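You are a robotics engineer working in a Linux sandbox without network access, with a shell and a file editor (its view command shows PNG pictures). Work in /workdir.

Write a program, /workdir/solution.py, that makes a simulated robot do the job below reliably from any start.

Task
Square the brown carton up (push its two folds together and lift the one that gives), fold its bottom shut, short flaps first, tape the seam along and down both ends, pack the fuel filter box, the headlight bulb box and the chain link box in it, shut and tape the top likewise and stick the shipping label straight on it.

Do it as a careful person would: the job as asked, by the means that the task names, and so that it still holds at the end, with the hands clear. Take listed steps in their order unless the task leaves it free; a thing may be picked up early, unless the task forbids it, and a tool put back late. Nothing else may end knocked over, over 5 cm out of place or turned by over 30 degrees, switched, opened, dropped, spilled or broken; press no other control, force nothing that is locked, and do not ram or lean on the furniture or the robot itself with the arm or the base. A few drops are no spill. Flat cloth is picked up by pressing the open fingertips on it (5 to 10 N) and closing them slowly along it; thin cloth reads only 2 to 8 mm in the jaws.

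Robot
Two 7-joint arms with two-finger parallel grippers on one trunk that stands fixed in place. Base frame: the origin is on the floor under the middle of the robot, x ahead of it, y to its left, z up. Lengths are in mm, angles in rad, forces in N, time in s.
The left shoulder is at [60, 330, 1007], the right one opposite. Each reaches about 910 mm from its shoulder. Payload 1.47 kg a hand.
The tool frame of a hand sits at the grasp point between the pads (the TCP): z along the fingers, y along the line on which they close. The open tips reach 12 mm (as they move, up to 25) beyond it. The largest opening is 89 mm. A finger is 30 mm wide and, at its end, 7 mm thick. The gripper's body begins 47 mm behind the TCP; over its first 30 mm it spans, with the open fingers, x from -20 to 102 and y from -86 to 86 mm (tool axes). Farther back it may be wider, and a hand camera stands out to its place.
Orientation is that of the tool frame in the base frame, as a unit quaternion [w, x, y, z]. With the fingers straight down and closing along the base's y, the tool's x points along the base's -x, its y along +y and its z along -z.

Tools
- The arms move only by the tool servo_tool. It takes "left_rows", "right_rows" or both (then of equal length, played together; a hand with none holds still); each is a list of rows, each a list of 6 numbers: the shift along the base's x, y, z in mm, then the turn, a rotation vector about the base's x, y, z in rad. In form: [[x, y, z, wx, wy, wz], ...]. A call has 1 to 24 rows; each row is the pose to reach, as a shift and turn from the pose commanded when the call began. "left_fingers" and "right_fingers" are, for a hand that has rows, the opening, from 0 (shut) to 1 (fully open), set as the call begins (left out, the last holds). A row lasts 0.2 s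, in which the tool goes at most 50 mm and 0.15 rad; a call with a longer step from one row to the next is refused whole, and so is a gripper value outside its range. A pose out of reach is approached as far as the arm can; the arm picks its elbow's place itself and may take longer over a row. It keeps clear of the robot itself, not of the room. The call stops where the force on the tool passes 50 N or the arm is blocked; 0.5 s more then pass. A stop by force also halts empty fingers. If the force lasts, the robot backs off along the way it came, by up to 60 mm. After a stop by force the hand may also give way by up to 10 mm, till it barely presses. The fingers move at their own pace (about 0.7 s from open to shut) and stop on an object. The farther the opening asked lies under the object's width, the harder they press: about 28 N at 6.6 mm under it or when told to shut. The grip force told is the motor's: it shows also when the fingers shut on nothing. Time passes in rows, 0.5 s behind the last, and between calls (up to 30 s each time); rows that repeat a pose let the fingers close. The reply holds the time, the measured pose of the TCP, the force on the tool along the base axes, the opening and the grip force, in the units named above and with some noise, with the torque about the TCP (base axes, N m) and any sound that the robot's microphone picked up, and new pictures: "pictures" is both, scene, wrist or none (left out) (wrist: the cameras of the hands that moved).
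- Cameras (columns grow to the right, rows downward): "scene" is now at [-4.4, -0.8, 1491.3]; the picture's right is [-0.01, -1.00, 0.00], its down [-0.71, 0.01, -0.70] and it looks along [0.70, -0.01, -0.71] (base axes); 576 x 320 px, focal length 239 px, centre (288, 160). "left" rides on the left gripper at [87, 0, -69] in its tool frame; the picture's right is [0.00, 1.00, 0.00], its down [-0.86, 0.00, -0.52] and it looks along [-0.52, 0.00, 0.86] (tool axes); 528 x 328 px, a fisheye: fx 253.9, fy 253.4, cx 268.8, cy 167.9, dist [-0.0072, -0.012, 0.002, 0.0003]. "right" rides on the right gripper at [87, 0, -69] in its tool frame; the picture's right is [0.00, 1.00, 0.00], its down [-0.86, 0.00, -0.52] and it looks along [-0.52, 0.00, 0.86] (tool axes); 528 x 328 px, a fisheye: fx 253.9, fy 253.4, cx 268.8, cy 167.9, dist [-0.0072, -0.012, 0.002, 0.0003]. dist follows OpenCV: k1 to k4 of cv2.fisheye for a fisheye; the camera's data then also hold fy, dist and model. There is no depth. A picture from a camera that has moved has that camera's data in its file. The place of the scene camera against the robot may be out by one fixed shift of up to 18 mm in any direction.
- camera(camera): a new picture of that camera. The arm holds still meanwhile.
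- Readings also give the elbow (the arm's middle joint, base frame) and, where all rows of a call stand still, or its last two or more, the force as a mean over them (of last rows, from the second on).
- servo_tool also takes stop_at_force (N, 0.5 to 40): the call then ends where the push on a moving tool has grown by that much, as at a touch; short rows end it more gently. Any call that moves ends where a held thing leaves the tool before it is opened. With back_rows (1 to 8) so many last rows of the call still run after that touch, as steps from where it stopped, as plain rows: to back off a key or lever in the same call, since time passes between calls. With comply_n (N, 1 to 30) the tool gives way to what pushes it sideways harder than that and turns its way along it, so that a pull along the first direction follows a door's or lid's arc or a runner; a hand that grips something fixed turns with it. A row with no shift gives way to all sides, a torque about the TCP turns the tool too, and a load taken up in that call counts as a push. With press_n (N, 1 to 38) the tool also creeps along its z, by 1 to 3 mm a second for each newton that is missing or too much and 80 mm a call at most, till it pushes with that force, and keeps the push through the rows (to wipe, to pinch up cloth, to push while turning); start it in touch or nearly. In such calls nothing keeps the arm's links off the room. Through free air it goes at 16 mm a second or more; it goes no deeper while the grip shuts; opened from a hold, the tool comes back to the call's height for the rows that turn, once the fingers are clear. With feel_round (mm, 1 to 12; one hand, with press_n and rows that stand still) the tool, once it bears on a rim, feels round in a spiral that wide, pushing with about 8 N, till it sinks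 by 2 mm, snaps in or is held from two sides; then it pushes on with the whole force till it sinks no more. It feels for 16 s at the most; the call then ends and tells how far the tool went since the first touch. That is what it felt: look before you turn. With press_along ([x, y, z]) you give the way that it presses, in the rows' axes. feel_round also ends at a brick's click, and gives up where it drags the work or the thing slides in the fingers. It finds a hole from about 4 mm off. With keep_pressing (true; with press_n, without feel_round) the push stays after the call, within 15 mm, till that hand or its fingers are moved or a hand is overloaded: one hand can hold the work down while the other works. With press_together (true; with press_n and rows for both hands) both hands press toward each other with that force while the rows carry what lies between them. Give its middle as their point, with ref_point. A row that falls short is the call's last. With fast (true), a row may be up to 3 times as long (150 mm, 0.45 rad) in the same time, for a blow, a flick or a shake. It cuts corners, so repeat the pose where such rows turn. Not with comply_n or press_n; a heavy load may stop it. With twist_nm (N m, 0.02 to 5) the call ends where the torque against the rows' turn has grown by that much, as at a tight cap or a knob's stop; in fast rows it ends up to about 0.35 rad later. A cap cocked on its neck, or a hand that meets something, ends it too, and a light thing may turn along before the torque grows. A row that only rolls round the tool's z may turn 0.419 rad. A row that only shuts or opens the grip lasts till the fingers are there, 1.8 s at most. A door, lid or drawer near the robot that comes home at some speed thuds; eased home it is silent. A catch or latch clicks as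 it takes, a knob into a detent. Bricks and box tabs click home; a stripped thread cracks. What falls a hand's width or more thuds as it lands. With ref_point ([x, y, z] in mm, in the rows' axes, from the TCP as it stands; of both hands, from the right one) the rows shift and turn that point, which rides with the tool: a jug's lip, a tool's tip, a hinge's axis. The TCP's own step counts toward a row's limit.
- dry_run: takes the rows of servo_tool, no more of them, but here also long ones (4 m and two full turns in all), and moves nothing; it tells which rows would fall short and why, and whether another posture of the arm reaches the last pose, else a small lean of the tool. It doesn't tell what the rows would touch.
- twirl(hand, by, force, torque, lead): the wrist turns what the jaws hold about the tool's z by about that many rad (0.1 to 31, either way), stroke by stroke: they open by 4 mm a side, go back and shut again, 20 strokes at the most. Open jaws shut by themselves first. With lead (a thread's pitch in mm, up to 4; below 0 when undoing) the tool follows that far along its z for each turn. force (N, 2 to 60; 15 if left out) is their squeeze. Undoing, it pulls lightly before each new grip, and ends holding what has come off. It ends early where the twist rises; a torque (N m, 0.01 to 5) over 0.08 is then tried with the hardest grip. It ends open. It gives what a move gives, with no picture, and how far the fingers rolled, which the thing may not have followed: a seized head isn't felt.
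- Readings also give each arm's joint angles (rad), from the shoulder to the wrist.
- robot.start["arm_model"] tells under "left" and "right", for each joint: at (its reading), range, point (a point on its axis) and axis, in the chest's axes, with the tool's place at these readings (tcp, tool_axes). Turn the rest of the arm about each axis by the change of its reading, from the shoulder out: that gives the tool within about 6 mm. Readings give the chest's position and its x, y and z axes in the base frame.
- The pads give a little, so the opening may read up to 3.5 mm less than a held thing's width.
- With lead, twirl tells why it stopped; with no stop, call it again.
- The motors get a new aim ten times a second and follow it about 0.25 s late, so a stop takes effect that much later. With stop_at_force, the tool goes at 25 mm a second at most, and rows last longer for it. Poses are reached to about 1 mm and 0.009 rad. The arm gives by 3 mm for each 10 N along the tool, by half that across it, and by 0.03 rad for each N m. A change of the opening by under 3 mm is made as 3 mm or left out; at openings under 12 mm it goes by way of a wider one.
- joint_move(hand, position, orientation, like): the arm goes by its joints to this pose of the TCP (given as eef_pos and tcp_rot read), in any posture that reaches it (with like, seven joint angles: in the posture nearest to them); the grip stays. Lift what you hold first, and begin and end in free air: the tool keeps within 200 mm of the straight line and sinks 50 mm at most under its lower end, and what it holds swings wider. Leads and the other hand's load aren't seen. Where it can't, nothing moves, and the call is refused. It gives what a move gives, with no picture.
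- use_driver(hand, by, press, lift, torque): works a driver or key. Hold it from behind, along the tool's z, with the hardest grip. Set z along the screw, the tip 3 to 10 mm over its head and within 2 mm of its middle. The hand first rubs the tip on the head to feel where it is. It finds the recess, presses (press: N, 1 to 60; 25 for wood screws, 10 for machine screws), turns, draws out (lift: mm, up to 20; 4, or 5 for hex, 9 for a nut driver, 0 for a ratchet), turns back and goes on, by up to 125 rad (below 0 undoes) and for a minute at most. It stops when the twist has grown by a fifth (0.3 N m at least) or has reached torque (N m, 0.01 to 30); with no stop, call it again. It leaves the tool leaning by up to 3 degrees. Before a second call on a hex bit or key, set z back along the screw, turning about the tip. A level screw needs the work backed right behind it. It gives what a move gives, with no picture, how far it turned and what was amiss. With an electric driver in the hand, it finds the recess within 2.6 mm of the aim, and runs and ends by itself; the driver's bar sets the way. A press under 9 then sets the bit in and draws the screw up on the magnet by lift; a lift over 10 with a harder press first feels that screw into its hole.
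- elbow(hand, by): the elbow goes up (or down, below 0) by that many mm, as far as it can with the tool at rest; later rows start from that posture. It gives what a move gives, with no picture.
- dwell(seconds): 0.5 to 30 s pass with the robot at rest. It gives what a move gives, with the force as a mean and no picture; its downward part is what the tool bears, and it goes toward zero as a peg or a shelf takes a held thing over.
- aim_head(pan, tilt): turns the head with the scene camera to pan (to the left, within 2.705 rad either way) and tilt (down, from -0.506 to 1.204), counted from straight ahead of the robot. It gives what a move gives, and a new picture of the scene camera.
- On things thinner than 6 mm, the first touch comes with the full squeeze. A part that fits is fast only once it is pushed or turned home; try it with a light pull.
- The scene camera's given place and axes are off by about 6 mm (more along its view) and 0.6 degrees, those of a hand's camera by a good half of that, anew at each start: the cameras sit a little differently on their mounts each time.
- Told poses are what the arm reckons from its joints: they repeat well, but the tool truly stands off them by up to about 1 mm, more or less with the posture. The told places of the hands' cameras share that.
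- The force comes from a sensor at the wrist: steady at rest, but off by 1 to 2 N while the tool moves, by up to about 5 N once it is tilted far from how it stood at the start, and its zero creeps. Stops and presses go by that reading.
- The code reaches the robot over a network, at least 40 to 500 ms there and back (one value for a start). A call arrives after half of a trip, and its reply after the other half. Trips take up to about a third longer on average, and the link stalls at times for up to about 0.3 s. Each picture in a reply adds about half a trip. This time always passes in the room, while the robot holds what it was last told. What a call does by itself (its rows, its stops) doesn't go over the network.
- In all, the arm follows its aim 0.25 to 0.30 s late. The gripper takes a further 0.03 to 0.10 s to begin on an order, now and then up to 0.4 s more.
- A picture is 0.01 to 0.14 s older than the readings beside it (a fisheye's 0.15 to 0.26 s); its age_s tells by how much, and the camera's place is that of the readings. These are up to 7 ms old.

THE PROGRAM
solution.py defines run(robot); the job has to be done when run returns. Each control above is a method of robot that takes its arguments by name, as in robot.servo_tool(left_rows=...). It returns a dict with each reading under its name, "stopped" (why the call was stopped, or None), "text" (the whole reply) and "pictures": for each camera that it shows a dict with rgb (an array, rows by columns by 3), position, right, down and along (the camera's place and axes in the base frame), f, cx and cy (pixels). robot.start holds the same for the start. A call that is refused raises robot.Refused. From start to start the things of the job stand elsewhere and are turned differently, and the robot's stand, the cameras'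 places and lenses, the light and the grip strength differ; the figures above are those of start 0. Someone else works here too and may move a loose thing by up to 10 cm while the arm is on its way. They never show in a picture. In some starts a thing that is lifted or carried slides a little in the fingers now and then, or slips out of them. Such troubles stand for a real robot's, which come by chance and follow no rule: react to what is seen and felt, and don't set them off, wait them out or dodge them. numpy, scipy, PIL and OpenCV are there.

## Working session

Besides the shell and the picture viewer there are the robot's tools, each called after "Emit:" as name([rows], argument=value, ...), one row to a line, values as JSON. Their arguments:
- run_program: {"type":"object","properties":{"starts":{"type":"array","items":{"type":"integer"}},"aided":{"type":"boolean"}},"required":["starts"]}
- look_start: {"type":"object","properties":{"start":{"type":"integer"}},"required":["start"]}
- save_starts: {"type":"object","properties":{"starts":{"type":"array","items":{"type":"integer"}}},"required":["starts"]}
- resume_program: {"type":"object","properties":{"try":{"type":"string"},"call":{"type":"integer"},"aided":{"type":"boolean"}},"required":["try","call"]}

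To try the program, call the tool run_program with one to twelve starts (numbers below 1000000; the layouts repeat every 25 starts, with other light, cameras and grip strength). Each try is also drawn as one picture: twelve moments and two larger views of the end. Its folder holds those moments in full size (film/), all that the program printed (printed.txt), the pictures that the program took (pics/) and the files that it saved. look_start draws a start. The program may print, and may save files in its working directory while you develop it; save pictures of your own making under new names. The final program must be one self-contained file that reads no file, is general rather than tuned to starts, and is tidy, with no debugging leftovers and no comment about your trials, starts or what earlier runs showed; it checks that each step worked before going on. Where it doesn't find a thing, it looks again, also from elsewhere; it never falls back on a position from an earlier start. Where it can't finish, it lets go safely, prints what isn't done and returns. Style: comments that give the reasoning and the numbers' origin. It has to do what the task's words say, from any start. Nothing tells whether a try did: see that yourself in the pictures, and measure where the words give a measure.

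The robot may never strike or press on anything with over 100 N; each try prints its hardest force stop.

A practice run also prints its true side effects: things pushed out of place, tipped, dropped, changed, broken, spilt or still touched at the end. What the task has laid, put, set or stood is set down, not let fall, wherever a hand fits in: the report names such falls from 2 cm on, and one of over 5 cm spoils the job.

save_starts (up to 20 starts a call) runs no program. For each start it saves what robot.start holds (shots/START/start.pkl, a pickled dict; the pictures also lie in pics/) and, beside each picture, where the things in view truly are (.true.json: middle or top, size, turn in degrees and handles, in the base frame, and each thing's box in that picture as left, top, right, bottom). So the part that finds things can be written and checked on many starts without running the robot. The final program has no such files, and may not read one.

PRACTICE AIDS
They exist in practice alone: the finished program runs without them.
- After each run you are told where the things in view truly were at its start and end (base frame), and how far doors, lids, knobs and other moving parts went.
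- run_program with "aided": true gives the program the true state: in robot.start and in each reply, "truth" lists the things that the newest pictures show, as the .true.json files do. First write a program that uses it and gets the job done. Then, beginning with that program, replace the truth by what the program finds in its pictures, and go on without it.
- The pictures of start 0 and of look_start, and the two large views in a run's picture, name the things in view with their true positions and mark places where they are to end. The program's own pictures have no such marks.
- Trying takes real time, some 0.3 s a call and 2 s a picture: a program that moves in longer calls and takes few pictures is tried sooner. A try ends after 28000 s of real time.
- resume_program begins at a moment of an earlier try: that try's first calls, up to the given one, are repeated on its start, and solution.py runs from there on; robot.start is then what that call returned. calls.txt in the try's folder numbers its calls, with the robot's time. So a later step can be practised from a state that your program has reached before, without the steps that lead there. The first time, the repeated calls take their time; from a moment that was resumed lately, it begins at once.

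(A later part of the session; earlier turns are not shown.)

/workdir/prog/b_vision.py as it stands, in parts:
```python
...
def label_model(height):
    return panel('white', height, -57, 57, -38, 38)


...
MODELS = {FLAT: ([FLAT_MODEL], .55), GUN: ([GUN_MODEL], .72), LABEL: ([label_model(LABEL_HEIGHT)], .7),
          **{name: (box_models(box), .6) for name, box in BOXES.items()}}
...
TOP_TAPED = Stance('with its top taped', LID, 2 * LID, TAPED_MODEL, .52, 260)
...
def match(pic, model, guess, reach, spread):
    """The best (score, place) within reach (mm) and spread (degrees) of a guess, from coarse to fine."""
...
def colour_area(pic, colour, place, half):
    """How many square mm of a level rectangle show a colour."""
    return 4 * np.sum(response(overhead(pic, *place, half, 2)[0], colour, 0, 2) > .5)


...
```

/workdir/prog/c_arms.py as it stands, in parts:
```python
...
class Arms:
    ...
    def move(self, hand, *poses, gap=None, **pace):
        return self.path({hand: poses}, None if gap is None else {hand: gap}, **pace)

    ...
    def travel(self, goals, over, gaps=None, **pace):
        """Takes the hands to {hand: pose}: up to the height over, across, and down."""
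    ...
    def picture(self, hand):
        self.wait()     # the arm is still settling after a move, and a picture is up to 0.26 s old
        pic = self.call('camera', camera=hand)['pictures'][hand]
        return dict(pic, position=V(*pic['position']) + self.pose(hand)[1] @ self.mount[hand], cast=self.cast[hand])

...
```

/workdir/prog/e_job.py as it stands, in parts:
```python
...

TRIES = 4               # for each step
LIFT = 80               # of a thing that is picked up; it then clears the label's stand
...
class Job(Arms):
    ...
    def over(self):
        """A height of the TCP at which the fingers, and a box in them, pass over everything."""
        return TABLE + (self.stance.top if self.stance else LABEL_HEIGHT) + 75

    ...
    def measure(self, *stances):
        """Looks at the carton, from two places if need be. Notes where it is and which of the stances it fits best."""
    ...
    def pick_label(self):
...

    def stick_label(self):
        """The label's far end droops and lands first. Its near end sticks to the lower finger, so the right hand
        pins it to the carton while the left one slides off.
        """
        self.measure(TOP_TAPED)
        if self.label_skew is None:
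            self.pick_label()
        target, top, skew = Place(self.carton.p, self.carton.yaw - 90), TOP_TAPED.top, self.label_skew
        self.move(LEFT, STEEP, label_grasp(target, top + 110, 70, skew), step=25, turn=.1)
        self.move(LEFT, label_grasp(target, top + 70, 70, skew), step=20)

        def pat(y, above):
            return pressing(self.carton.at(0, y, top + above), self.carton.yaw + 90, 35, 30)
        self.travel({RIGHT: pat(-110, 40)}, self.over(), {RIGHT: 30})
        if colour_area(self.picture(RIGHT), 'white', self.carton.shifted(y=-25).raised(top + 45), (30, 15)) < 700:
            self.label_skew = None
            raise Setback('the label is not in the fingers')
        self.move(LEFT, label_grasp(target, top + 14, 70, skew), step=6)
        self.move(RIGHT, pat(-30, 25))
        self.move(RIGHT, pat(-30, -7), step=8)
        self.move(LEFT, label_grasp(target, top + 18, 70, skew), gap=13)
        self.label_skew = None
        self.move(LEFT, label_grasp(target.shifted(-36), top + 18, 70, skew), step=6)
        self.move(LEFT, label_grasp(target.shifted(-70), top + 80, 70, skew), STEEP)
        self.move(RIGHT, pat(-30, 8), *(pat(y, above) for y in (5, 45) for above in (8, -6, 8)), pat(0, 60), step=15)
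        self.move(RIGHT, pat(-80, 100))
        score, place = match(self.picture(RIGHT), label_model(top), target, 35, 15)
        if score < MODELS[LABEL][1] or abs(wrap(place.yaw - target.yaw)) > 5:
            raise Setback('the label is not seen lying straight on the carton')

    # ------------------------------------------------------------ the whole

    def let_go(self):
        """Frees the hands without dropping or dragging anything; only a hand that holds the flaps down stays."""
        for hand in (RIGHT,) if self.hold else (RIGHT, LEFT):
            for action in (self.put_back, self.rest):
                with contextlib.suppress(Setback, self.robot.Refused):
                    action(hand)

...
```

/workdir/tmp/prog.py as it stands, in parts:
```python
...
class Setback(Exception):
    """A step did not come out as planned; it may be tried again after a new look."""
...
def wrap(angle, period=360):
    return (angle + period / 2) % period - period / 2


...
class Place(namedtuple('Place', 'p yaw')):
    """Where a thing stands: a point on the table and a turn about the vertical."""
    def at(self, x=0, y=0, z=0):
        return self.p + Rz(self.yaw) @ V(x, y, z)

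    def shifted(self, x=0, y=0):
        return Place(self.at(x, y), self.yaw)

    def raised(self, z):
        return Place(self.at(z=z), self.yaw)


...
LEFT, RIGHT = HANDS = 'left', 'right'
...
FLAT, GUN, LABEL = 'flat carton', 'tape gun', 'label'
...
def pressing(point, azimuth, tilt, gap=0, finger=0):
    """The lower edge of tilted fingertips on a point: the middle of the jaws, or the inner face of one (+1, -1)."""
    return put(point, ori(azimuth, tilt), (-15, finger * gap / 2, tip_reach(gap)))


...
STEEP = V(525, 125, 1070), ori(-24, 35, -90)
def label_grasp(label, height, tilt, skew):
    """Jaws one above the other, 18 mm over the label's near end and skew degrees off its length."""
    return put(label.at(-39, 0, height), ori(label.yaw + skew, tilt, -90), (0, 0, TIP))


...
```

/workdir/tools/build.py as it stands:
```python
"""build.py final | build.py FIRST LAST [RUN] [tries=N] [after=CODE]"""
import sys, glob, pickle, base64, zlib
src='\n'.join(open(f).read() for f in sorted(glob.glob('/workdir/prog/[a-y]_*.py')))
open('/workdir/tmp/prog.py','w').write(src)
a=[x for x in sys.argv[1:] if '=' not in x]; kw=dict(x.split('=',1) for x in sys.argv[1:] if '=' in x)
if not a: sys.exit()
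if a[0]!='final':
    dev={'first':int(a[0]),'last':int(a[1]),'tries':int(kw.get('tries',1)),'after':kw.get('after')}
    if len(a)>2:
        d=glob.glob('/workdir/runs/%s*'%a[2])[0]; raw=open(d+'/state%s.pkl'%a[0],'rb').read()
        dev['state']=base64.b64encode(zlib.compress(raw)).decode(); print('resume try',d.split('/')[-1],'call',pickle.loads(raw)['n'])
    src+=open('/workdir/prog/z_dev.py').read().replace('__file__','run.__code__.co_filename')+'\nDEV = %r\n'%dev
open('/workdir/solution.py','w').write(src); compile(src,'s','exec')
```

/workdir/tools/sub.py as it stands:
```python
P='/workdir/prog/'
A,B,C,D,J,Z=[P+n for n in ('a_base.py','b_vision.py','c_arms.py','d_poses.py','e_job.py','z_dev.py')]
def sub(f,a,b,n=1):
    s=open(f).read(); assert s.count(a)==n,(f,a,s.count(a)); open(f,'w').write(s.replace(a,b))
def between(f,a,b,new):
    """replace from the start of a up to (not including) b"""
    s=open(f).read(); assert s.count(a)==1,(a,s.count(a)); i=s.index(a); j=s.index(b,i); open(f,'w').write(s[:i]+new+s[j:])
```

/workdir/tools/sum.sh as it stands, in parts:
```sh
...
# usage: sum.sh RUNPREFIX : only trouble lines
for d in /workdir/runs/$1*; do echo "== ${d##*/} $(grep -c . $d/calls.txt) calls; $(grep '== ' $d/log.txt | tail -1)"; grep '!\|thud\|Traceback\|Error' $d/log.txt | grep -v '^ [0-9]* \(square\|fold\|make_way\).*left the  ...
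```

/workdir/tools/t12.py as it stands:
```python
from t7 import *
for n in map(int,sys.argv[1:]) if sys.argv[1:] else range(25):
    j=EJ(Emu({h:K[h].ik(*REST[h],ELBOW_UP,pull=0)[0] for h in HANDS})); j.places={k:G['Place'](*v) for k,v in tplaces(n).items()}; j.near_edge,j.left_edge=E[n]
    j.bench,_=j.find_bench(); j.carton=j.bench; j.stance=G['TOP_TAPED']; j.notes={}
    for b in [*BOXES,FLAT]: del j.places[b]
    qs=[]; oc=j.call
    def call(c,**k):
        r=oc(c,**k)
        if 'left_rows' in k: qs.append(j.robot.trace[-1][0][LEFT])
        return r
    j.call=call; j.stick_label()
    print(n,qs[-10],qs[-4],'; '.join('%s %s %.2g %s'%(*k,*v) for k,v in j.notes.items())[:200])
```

View /workdir/tmp/m.png

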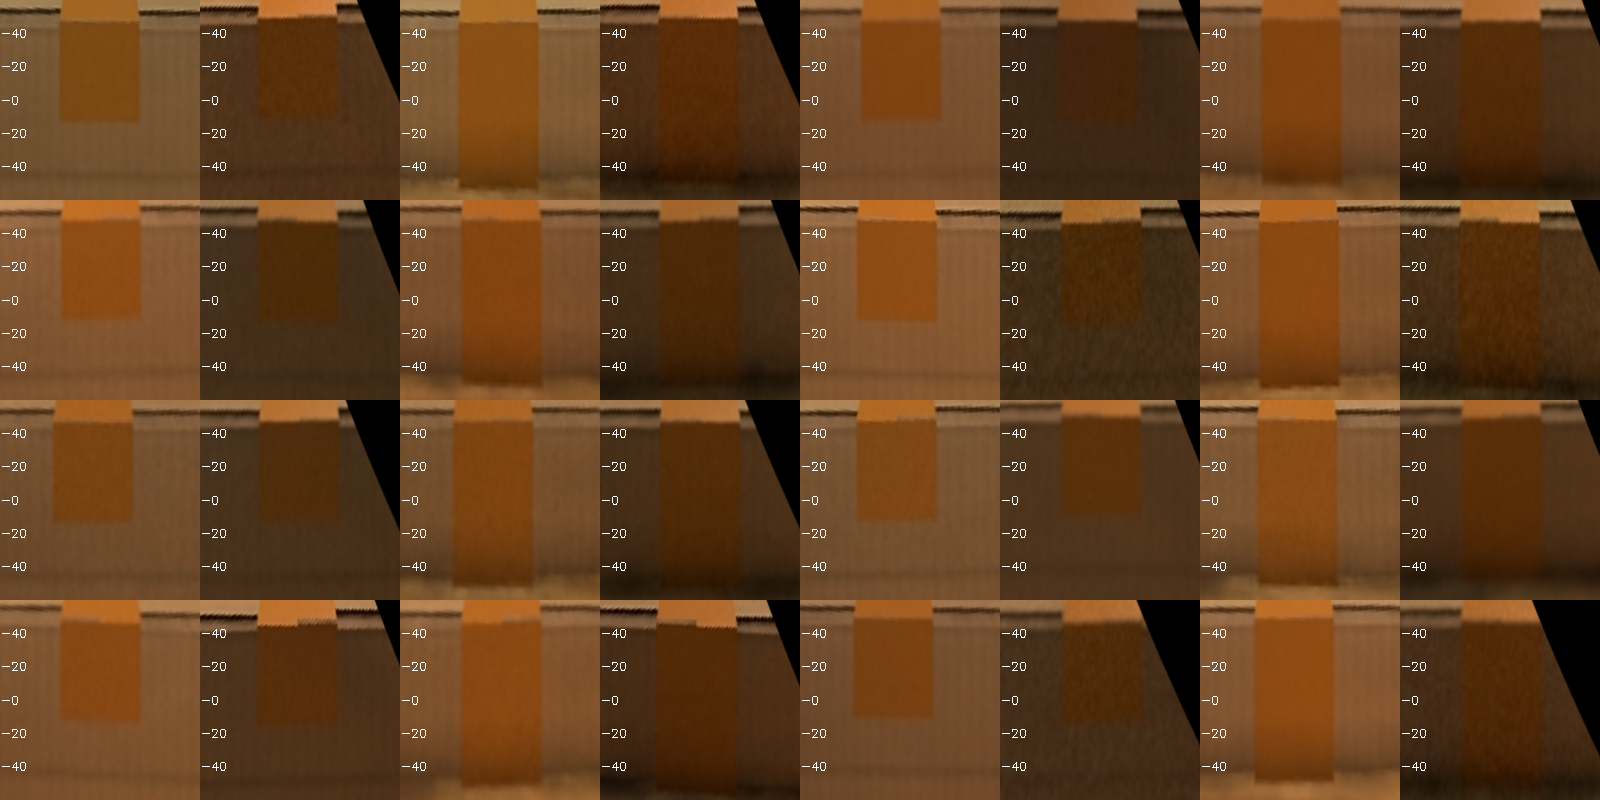

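```bash
cd /workdir/tools && f(){ grep -v '^\.\|# match\|area' ../runs/057_start$1/log.txt | grep -B$2 -A$3 "SETBACK.*$4" | sed 's/; the commanded pose.*//; s/ b[bt]f[0-9]* .*\( C [0-9]\)/\1/; s/stopped in row//' | cut -c1-170; }; for s in 73 65 76; do echo == $s; f $s 2 3; done; echo == 59; f 59 2 3 chain
```

```text
== 73
 65 take:944   L[504,34,930|F 0.1,-0.5,-0.7|g50] lw2 C 561,-171,802 y-88 t0 fu 504,34,902 y-80 t0  
 68 park:976 trav  L[505,419,880|F 0.1,-0.1,0.2|g9]  C 561,-171,802 y-88 t0 fu 504,421,822 y0 t0  !STOP  18 (left hand): the held thing left the tool
!! SETBACK square the carton up the left hand has lost its load
 69 dev:0    C 561,-171,802 y-88 t0  
 100 pick_box:930   L[507,421,930|F -0.1,-0.2,0.6|g74]  fu 504,421,822 y0 t0  
 101 reach_down:894   L[507,421,850|F 0.1,-0.3,0.1|g74]   
--
 359 take:939 grip  L[520,421,850|F 0.2,0.1,0.5|g50]   
 360 take:944   L[519,420,925|F 0.0,0.1,0.5|g0]  C 580,-181,850 y-90 t90 fu 514,422,822 y2 t0  !STOP  6 (left hand): the held thing left the tool
!! SETBACK pack the fuel filter box the left hand has lost its load
 361 dev:0    C 580,-181,850 y-90 t90  
 377 pick_box:930   L[529,422,930|F 0.2,-0.1,0.4|g74]  C 580,-181,850 y-90 t90 fu 514,422,822 y2 t0  
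 378 reach_down:894   L[529,422,850|F -0.1,0.0,0.6|g74]  C 580,-181,850 y-90 t90  
 379 take:939 grip  L[529,422,850|F -0.1,0.1,0.6|g50]   
 380 take:944   L[529,421,931|F 0.3,-0.1,0.6|g19]  C 580,-181,850 y-90 t90 fu 514,422,822 y2 t0  !STOP  6 (left hand): the held thing left the tool
!! SETBACK pack the fuel filter box  6 (left hand): the held thing left the tool
 381 dev:0    C 580,-181,850 y-90 t90  
 395 pick_box:930   L[528,423,930|F 0.3,0.1,0.4|g74]  C 580,-181,850 y-90 t90 fu 514,422,822 y2 t0  
 396 reach_down:894   L[528,423,850|F 0.6,-0.2,0.4|g74]  C 580,-181,850 y-90 t90  
== 65
 377 take:944   L[489,286,914|F 0.1,0.4,-1.3|g40] lbf90 lw89 C 580,-178,850 y-90 t90 ch 477,278,895 y-148 t0  
 380 pack:1326 trav  L[489,270,1050|F -0.1,0.4,-0.1|g0] lw89 C 580,-178,850 y-90 t90 ch 474,277,814 y-148 t0 heard thud !STOP  6 (left hand): the held thing left the tool
!! SETBACK pack the chain link box the left hand has lost its load
 381 dev:0   lw89 C 580,-178,850 y-90 t90  
 394 pick_box:930   L[486,285,914|F -0.1,0.3,-0.2|g64] lbf90 lw89 C 580,-178,850 y-90 t90 ch 474,277,814 y-148 t0  
 395 reach_down:894   L[485,285,835|F -0.1,0.3,0.2|g64] lbf90 lw89 C 580,-178,850 y-90 t90  
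 396 take:939 grip  L[486,285,835|F -0.3,0.4,0.1|g40]   
 397 take:944   L[486,285,896|F -0.1,0.5,-0.2|g0] lbf90 lw89 C 580,-178,850 y-90 t90 ch 475,278,814 y-147 t0  !STOP  5 (left hand): the held thing left the tool
!! SETBACK pack the chain link box the left hand has lost its load
 398 dev:0   lbf90 lw89 C 580,-178,850 y-90 t90  
 411 pick_box:930   L[486,286,915|F -0.2,0.2,0.1|g64] lbf90 lw89 C 580,-178,850 y-90 t90 ch 475,278,814 y-147 t0  
 412 reach_down:894   L[486,286,835|F -0.1,0.1,0.1|g64] lbf90 lw89 C 580,-178,850 y-90 t90  
== 76
 301 take:944   L[493,45,930|F 0.0,0.6,-0.9|g50] C 571,-189,850 y-90 t90 fu 483,36,902 y-139 t0  
 304 pack:1326 trav  L[493,30,1051|F 0.1,0.7,-0.1|g0] C 571,-189,850 y-90 t90 fu 483,34,822 y-139 t0 heard thud !STOP  7 (left hand): the held thing left the tool
!! SETBACK pack the fuel filter box the left hand has lost its load
 305 dev:0   C 571,-189,850 y-90 t90  
 318 pick_box:930   L[494,44,930|F -0.2,0.7,0.1|g74] C 571,-189,850 y-90 t90 fu 483,34,822 y-139 t0  
 319 reach_down:894   L[493,44,850|F -0.1,0.7,0.0|g74] C 571,-189,850 y-90 t90  
--
 431 take:944   l[F -2,3,14] R[589,-590,913|F 0.0,0.4,-4.2|g22] C 575,-189,850 y-91 t90 fu 500,-143,829 y90 t0 ch 500,-142,866 y90 t0  
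 432 tape:1233   l[F -2,2,6] R[569,-571,946|F 0.1,0.3,-0.2|g0] C 575,-189,850 y-91 t90 heard thud !STOP  4 (right hand): the held thing left the tool
!! SETBACK tape the top the right hand has lost its load
 433 dev:0   l[F -2,2,6] C 575,-189,850 y-91 t90  
 446 pick_gun:1185   l[F -1,1,6] R[569,-614,892|F 0.2,0.2,0.3|g60]   
 447 reach_down:894   l[F -2,2,7] R[569,-614,833|F 0.2,0.4,0.4|g60]   
== 59
 380 take:944   L[450,200,914|F 0.1,-0.2,-0.6|g40] C 562,-180,850 y-90 t90 ch 444,187,894 y-115 t0  
 383 pack:1326 trav  L[454,154,1050|F 0.0,-0.1,0.8|g0] lbf90 lw90 C 562,-180,850 y-90 t90 ch 449,180,814 y-122 t0 heard thud !STOP  8 (left hand): the held thing left the
!! SETBACK pack the chain link box the left hand has lost its load
 384 dev:0   lbf90 lw90 C 562,-180,850 y-90 t90  
 400 pick_box:930   L[455,192,915|F -0.2,0.1,0.4|g64] C 562,-180,850 y-90 t90 ch 449,180,814 y-122 t0  
 401 reach_down:894   L[456,191,834|F 0.2,-0.1,0.9|g64] C 562,-180,850 y-90 t90  
 402 take:939 grip  L[455,191,834|F 0.0,-0.4,0.8|g40]   
 403 take:944   L[455,191,914|F 0.1,-0.1,0.7|g10] C 562,-180,850 y-90 t90 ch 480,196,814 y-114 t0  !STOP  6 (left hand): the held thing left the tool
!! SETBACK pack the chain link box the left hand has lost its load
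 404 dev:0   C 562,-180,850 y-90 t90  
 405 let_go:1395 trav  L[455,191,926|F 0.1,-0.3,0.6|g0]   !STOP  1 (left hand): the held thing left the tool
 424 pick_box:930   L[486,209,915|F -0.2,0.1,0.3|g64] lbf90 lw90 C 562,-180,850 y-90 t90 ch 480,196,814 y-114 t0  
```

View /workdir/runs/057_start85/film.png

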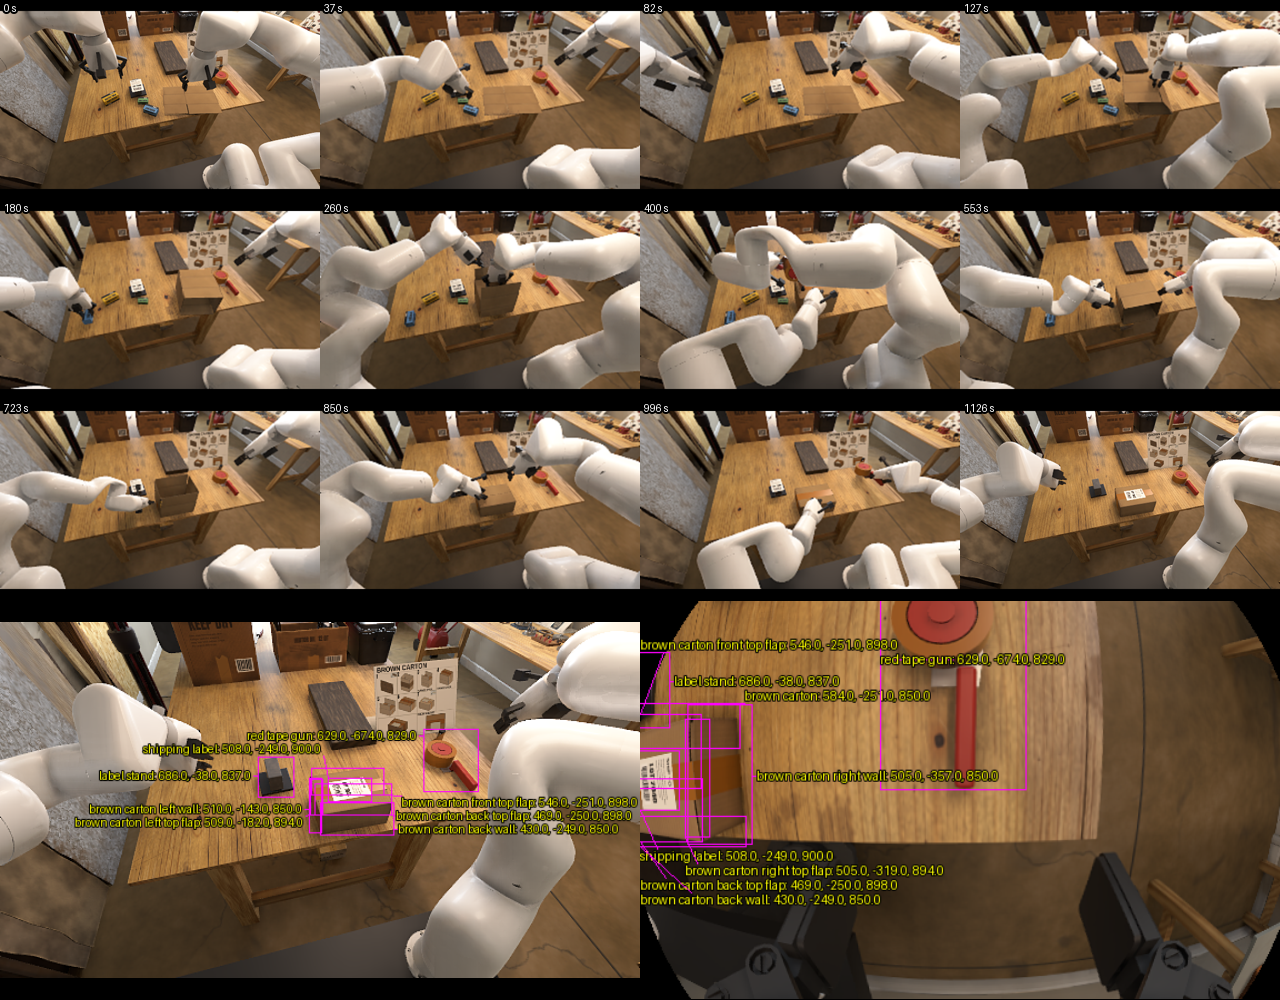

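```bash
cd /workdir && ls tmp | head -50; ls runs | head -8; ls runs/00[12]*/pics | head -30
```

```text
E.pkl
a.py
e_job_v1.py
ed.py
edges.pkl
m.png
m1.png
m2.png
o0.txt
o1.py
o1.txt
o2.txt
o3.txt
prog.py
r.txt
s0.png
s1.py
states.pkl
002_start1
004_start2
005_start2
006_start2
007_start2
008_start2
009_start2
010_start2
000_left.json
000_left.png
000_right.json
000_right.png
000_scene.json
000_scene.png
```

```bash
cd /workdir && ls runs/004_start2/pics runs/004_start2; head -30 runs/004_start2/calls.txt; grep -l -i 'leaflet\|sheet' src/*.py
```

```text
runs/004_start2:
calls.txt
card1.pkl
film
film.png
gun1.pkl
gun2.pkl
gun3.pkl
pics
printed.txt
s1.pkl
solution.py

runs/004_start2/pics:
000_left.json
000_left.png
000_right.json
000_right.png
000_scene.json
000_scene.png
004_scene.json
004_scene.png
005_scene.json
005_scene.png
007_right.json
007_right.png
009_right.json
009_right.png
012_right.json
012_right.png
014_right.json
014_right.png
1 2.1 s servo_tool
2 5.1 s servo_tool
3 6.6 s aim_head
4 6.9 s camera
5 8.8 s servo_tool
6 9.0 s camera
7 10.6 s servo_tool
8 10.9 s camera
9 11.9 s servo_tool
10 12.2 s camera
11 14.4 s servo_tool
12 14.6 s camera
src/e2.py
```

```bash
cd /workdir && python3 -c "
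import pickle,cv2
p=pickle.load(open('runs/004_start2/card1.pkl','rb'))
p=p[0] if isinstance(p,tuple) else p
p=p.get('right',p)
cv2.imwrite('tmp/m.png',cv2.resize(p['rgb'][...,::-1],None,fx=2.2,fy=2.2,interpolation=cv2.INTER_CUBIC))"
```

```text
Traceback (most recent call last):
  File "<string>", line 6, in <module>
    cv2.imwrite('tmp/m.png',cv2.resize(p['rgb'][...,::-1],None,fx=2.2,fy=2.2,interpolation=cv2.INTER_CUBIC))
                                       ~^^^^^^^
IndexError: only integers, slices (`:`), ellipsis (`...`), numpy.newaxis (`None`) and integer or boolean arrays are valid indices
```

View /workdir/tmp/m.png

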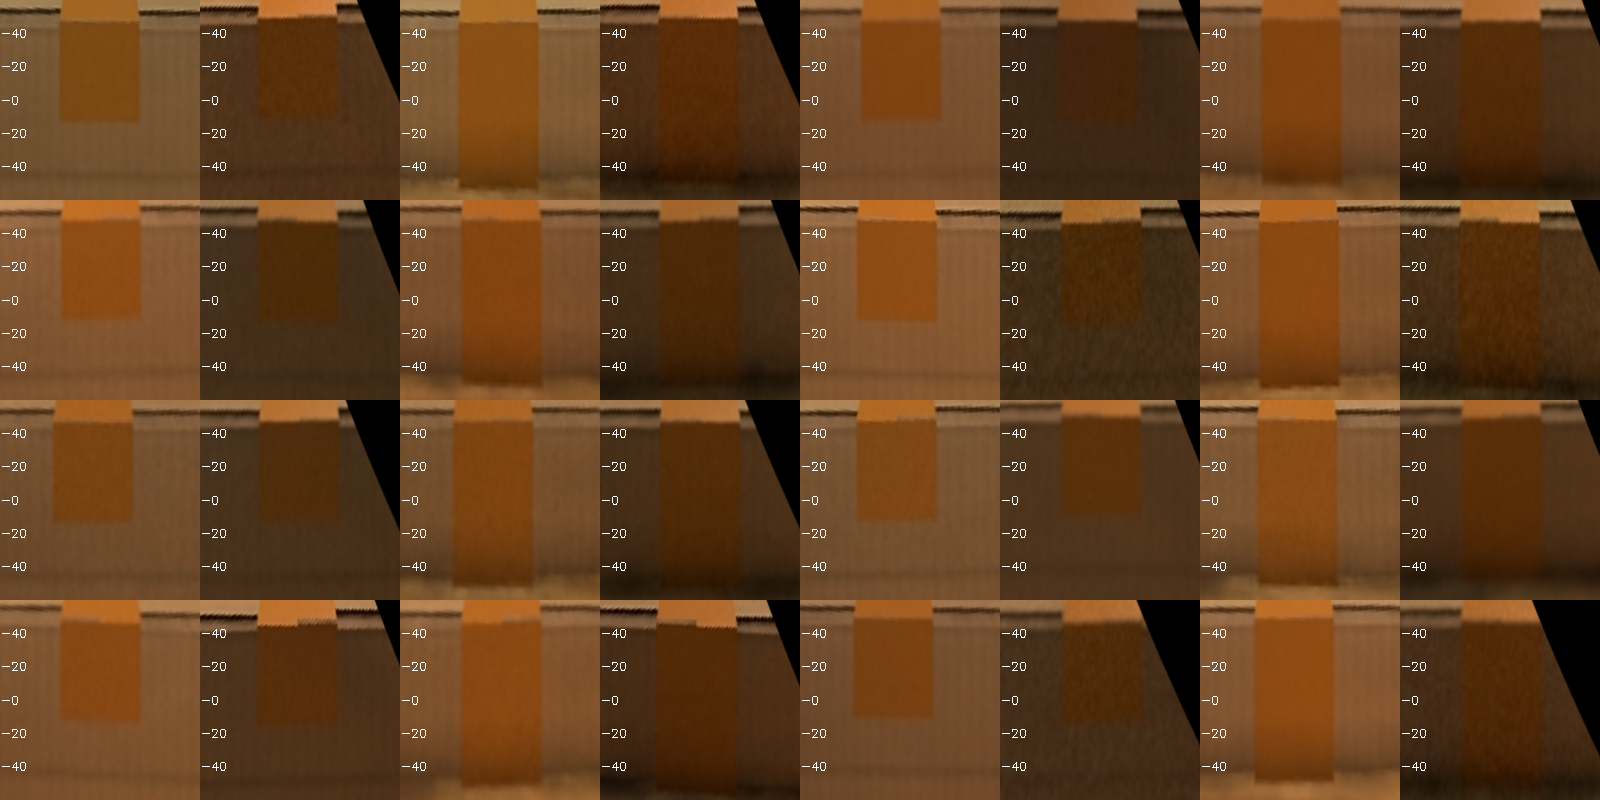

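```bash
cd /workdir && python3 -c "
import cv2
im=cv2.imread('runs/004_start2/pics/014_right.png')
cv2.imwrite('tmp/leaf.png',cv2.resize(im,None,fx=2.2,fy=2.2,interpolation=cv2.INTER_CUBIC))"
```

```text
(no output)
```

View /workdir/tmp/leaf.png

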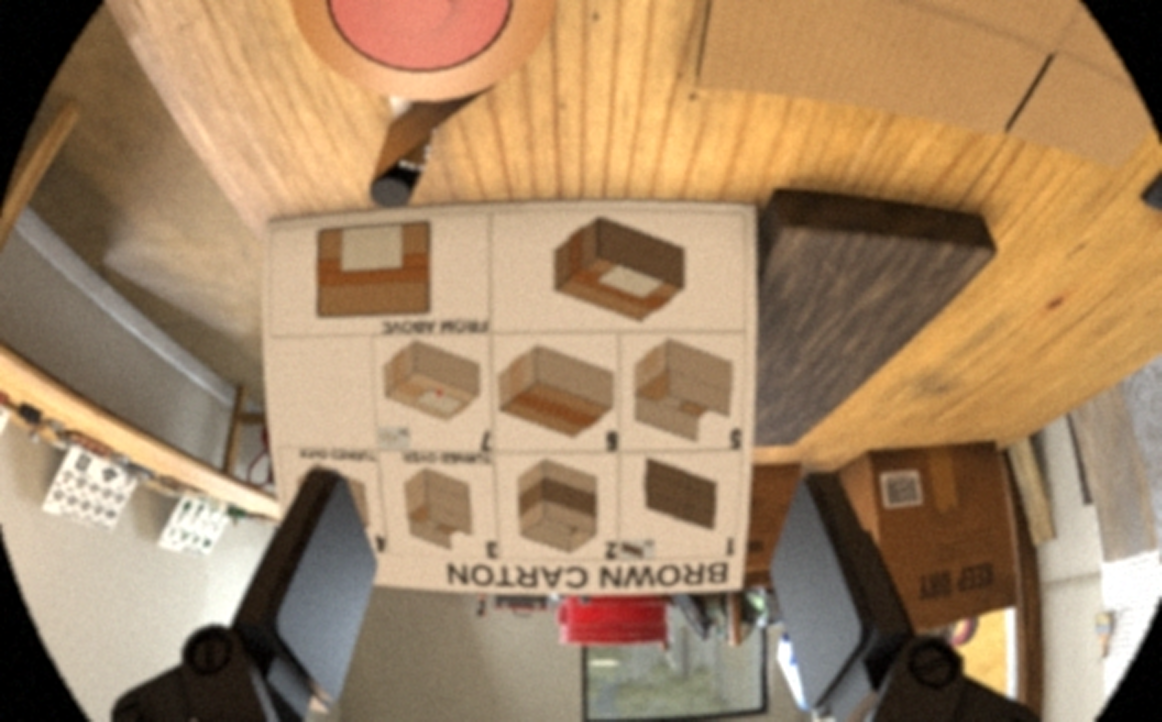

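```bash
cd /workdir/tools && python3 - <<'EOF'
from sub import *
between(J,"    def stick_label(","    # ------------------------------------------------------------ the whole",'''    def stick_label(self):
        """Lays the label lengthwise on the far flap, 8 mm in from the carton's edge.

        Its free end droops and lands first. The held end sticks to the lower finger, so the right hand pins the label
        to the carton while the left one slides off.
        """
        self.measure(TOP_TAPED)
        target, top = Place(self.carton.at(32), self.carton.yaw - 90), TOP_TAPED.top
        if self.label_skew is None:
            self.pick_label()

        def held(above, back=0):
            return label_grasp(target.shifted(-back), top + above, 70, skew)

        def pat(along, above):
            return pressing(target.at(along, 0, top + above), self.carton.yaw + 90, 35, 30)
        skew = self.label_skew
        self.move(LEFT, STEEP, held(110), held(70), step=20, turn=.1)
        self.travel({RIGHT: pat(110, 40)}, self.over(), {RIGHT: 30})
        if colour_area(self.picture(RIGHT), 'white', target.shifted(25).raised(top + 45), (15, 30)) < 700:
            self.label_skew = None
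            raise Setback('the label is not in the fingers')
        self.move(LEFT, held(14), step=6)
        self.move(RIGHT, pat(30, 25))
        self.move(RIGHT, pat(30, -7), step=8)
        self.move(LEFT, held(18), gap=13)
        self.label_skew = None
        self.move(LEFT, held(18, 36), step=6)
        self.move(LEFT, held(80, 70), STEEP)
        # The fingers grip too well to rub it down, so they pat it, each time long enough for the lagging arm to get there.
        self.move(RIGHT, pat(30, 8), *(pat(x, z) for x in range(48, -50, -19) for z in (8, -6, -6, -6, 8, 8)), step=20)
        self.move(RIGHT, pat(0, 60), pat(80, 100))
        score, place = match(self.picture(RIGHT), label_model(top), target, 35, 15)
        if score < MODELS[LABEL][1] or abs(wrap(place.yaw - target.yaw)) > 5:
            raise Setback('the label is not seen lying straight on the carton')

''')
sub(J,"TRIES = 4 ","TRIES = 6 ")
EOF
python3 build.py; python3 t12.py 0 5 7 10 19 21; grep -h -A14 'white.*area' ../runs/057_start85/log.txt | grep -v '^\.' | cut -c1-120
```

```text
0 [ 1.1  0.6 -0.4  2.2  0.9 -0.7  1.4] [ 0.2  0.6  0.3  1.7  1.5  0.9 -0.7] 
5 [ 0.8  0.4 -0.5  2.5 -0.2 -0.9  1.9] [ 0.2  0.6  0.4  1.7  1.5  0.8 -0.7] 
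7 [ 1.   0.7 -0.3  1.9  0.6 -0.5  1.5] [ 0.3  0.8  0.3  1.3  1.2  1.2 -0.5] 
10 [ 1.2  0.9 -0.4  1.6  1.8 -0.7  0.7] [ 0.2  0.7  0.6  1.7  1.5  0.6 -0.7] 
19 [ 1.3  0.5 -0.2  2.3  1.3 -0.8  1.2] [ 0.3  0.4  0.4  2.   1.7  0.7 -0.8] 
21 [ 1.2  0.8 -0.2  1.7  1.9 -1.   0.8] [ 0.2  0.7  0.5  1.7  1.3  0.9 -0.6] 
white 2072 area
 562 stick_label:1375   L[507,-188,925|F -0.8,-0.2,0.1|g0]   
 563 stick_label:1376   R[506,-282,957|F -0.2,0.3,-0.5|g30]   
 564 stick_label:1377   R[506,-282,929|F -2.1,0.6,9.8|g30]   
 565 stick_label:1378   L[507,-188,929|F -0.5,-0.2,-0.3|g13] r[F -2,1,10]   
 566 stick_label:1380   L[508,-151,930|F -0.6,-0.1,0.0|g13] r[F -2,0,10]   
 567 stick_label:1381   L[526,124,1069|F -0.7,0.5,0.4|g13] r[F -2,0,9]   
 568 stick_label:1382   R[506,-252,993|F 0.1,0.1,-0.6|g30]   
 569 stick_label:1383   R[505,-331,1032|F 0.5,1.0,-0.7|g30]   
 # match ? z0 0.86 506.5,-249.8 -90.4 moved 0.5,-0.5
== STEP 14 leave the tape gun in its place call 571 1120s
```

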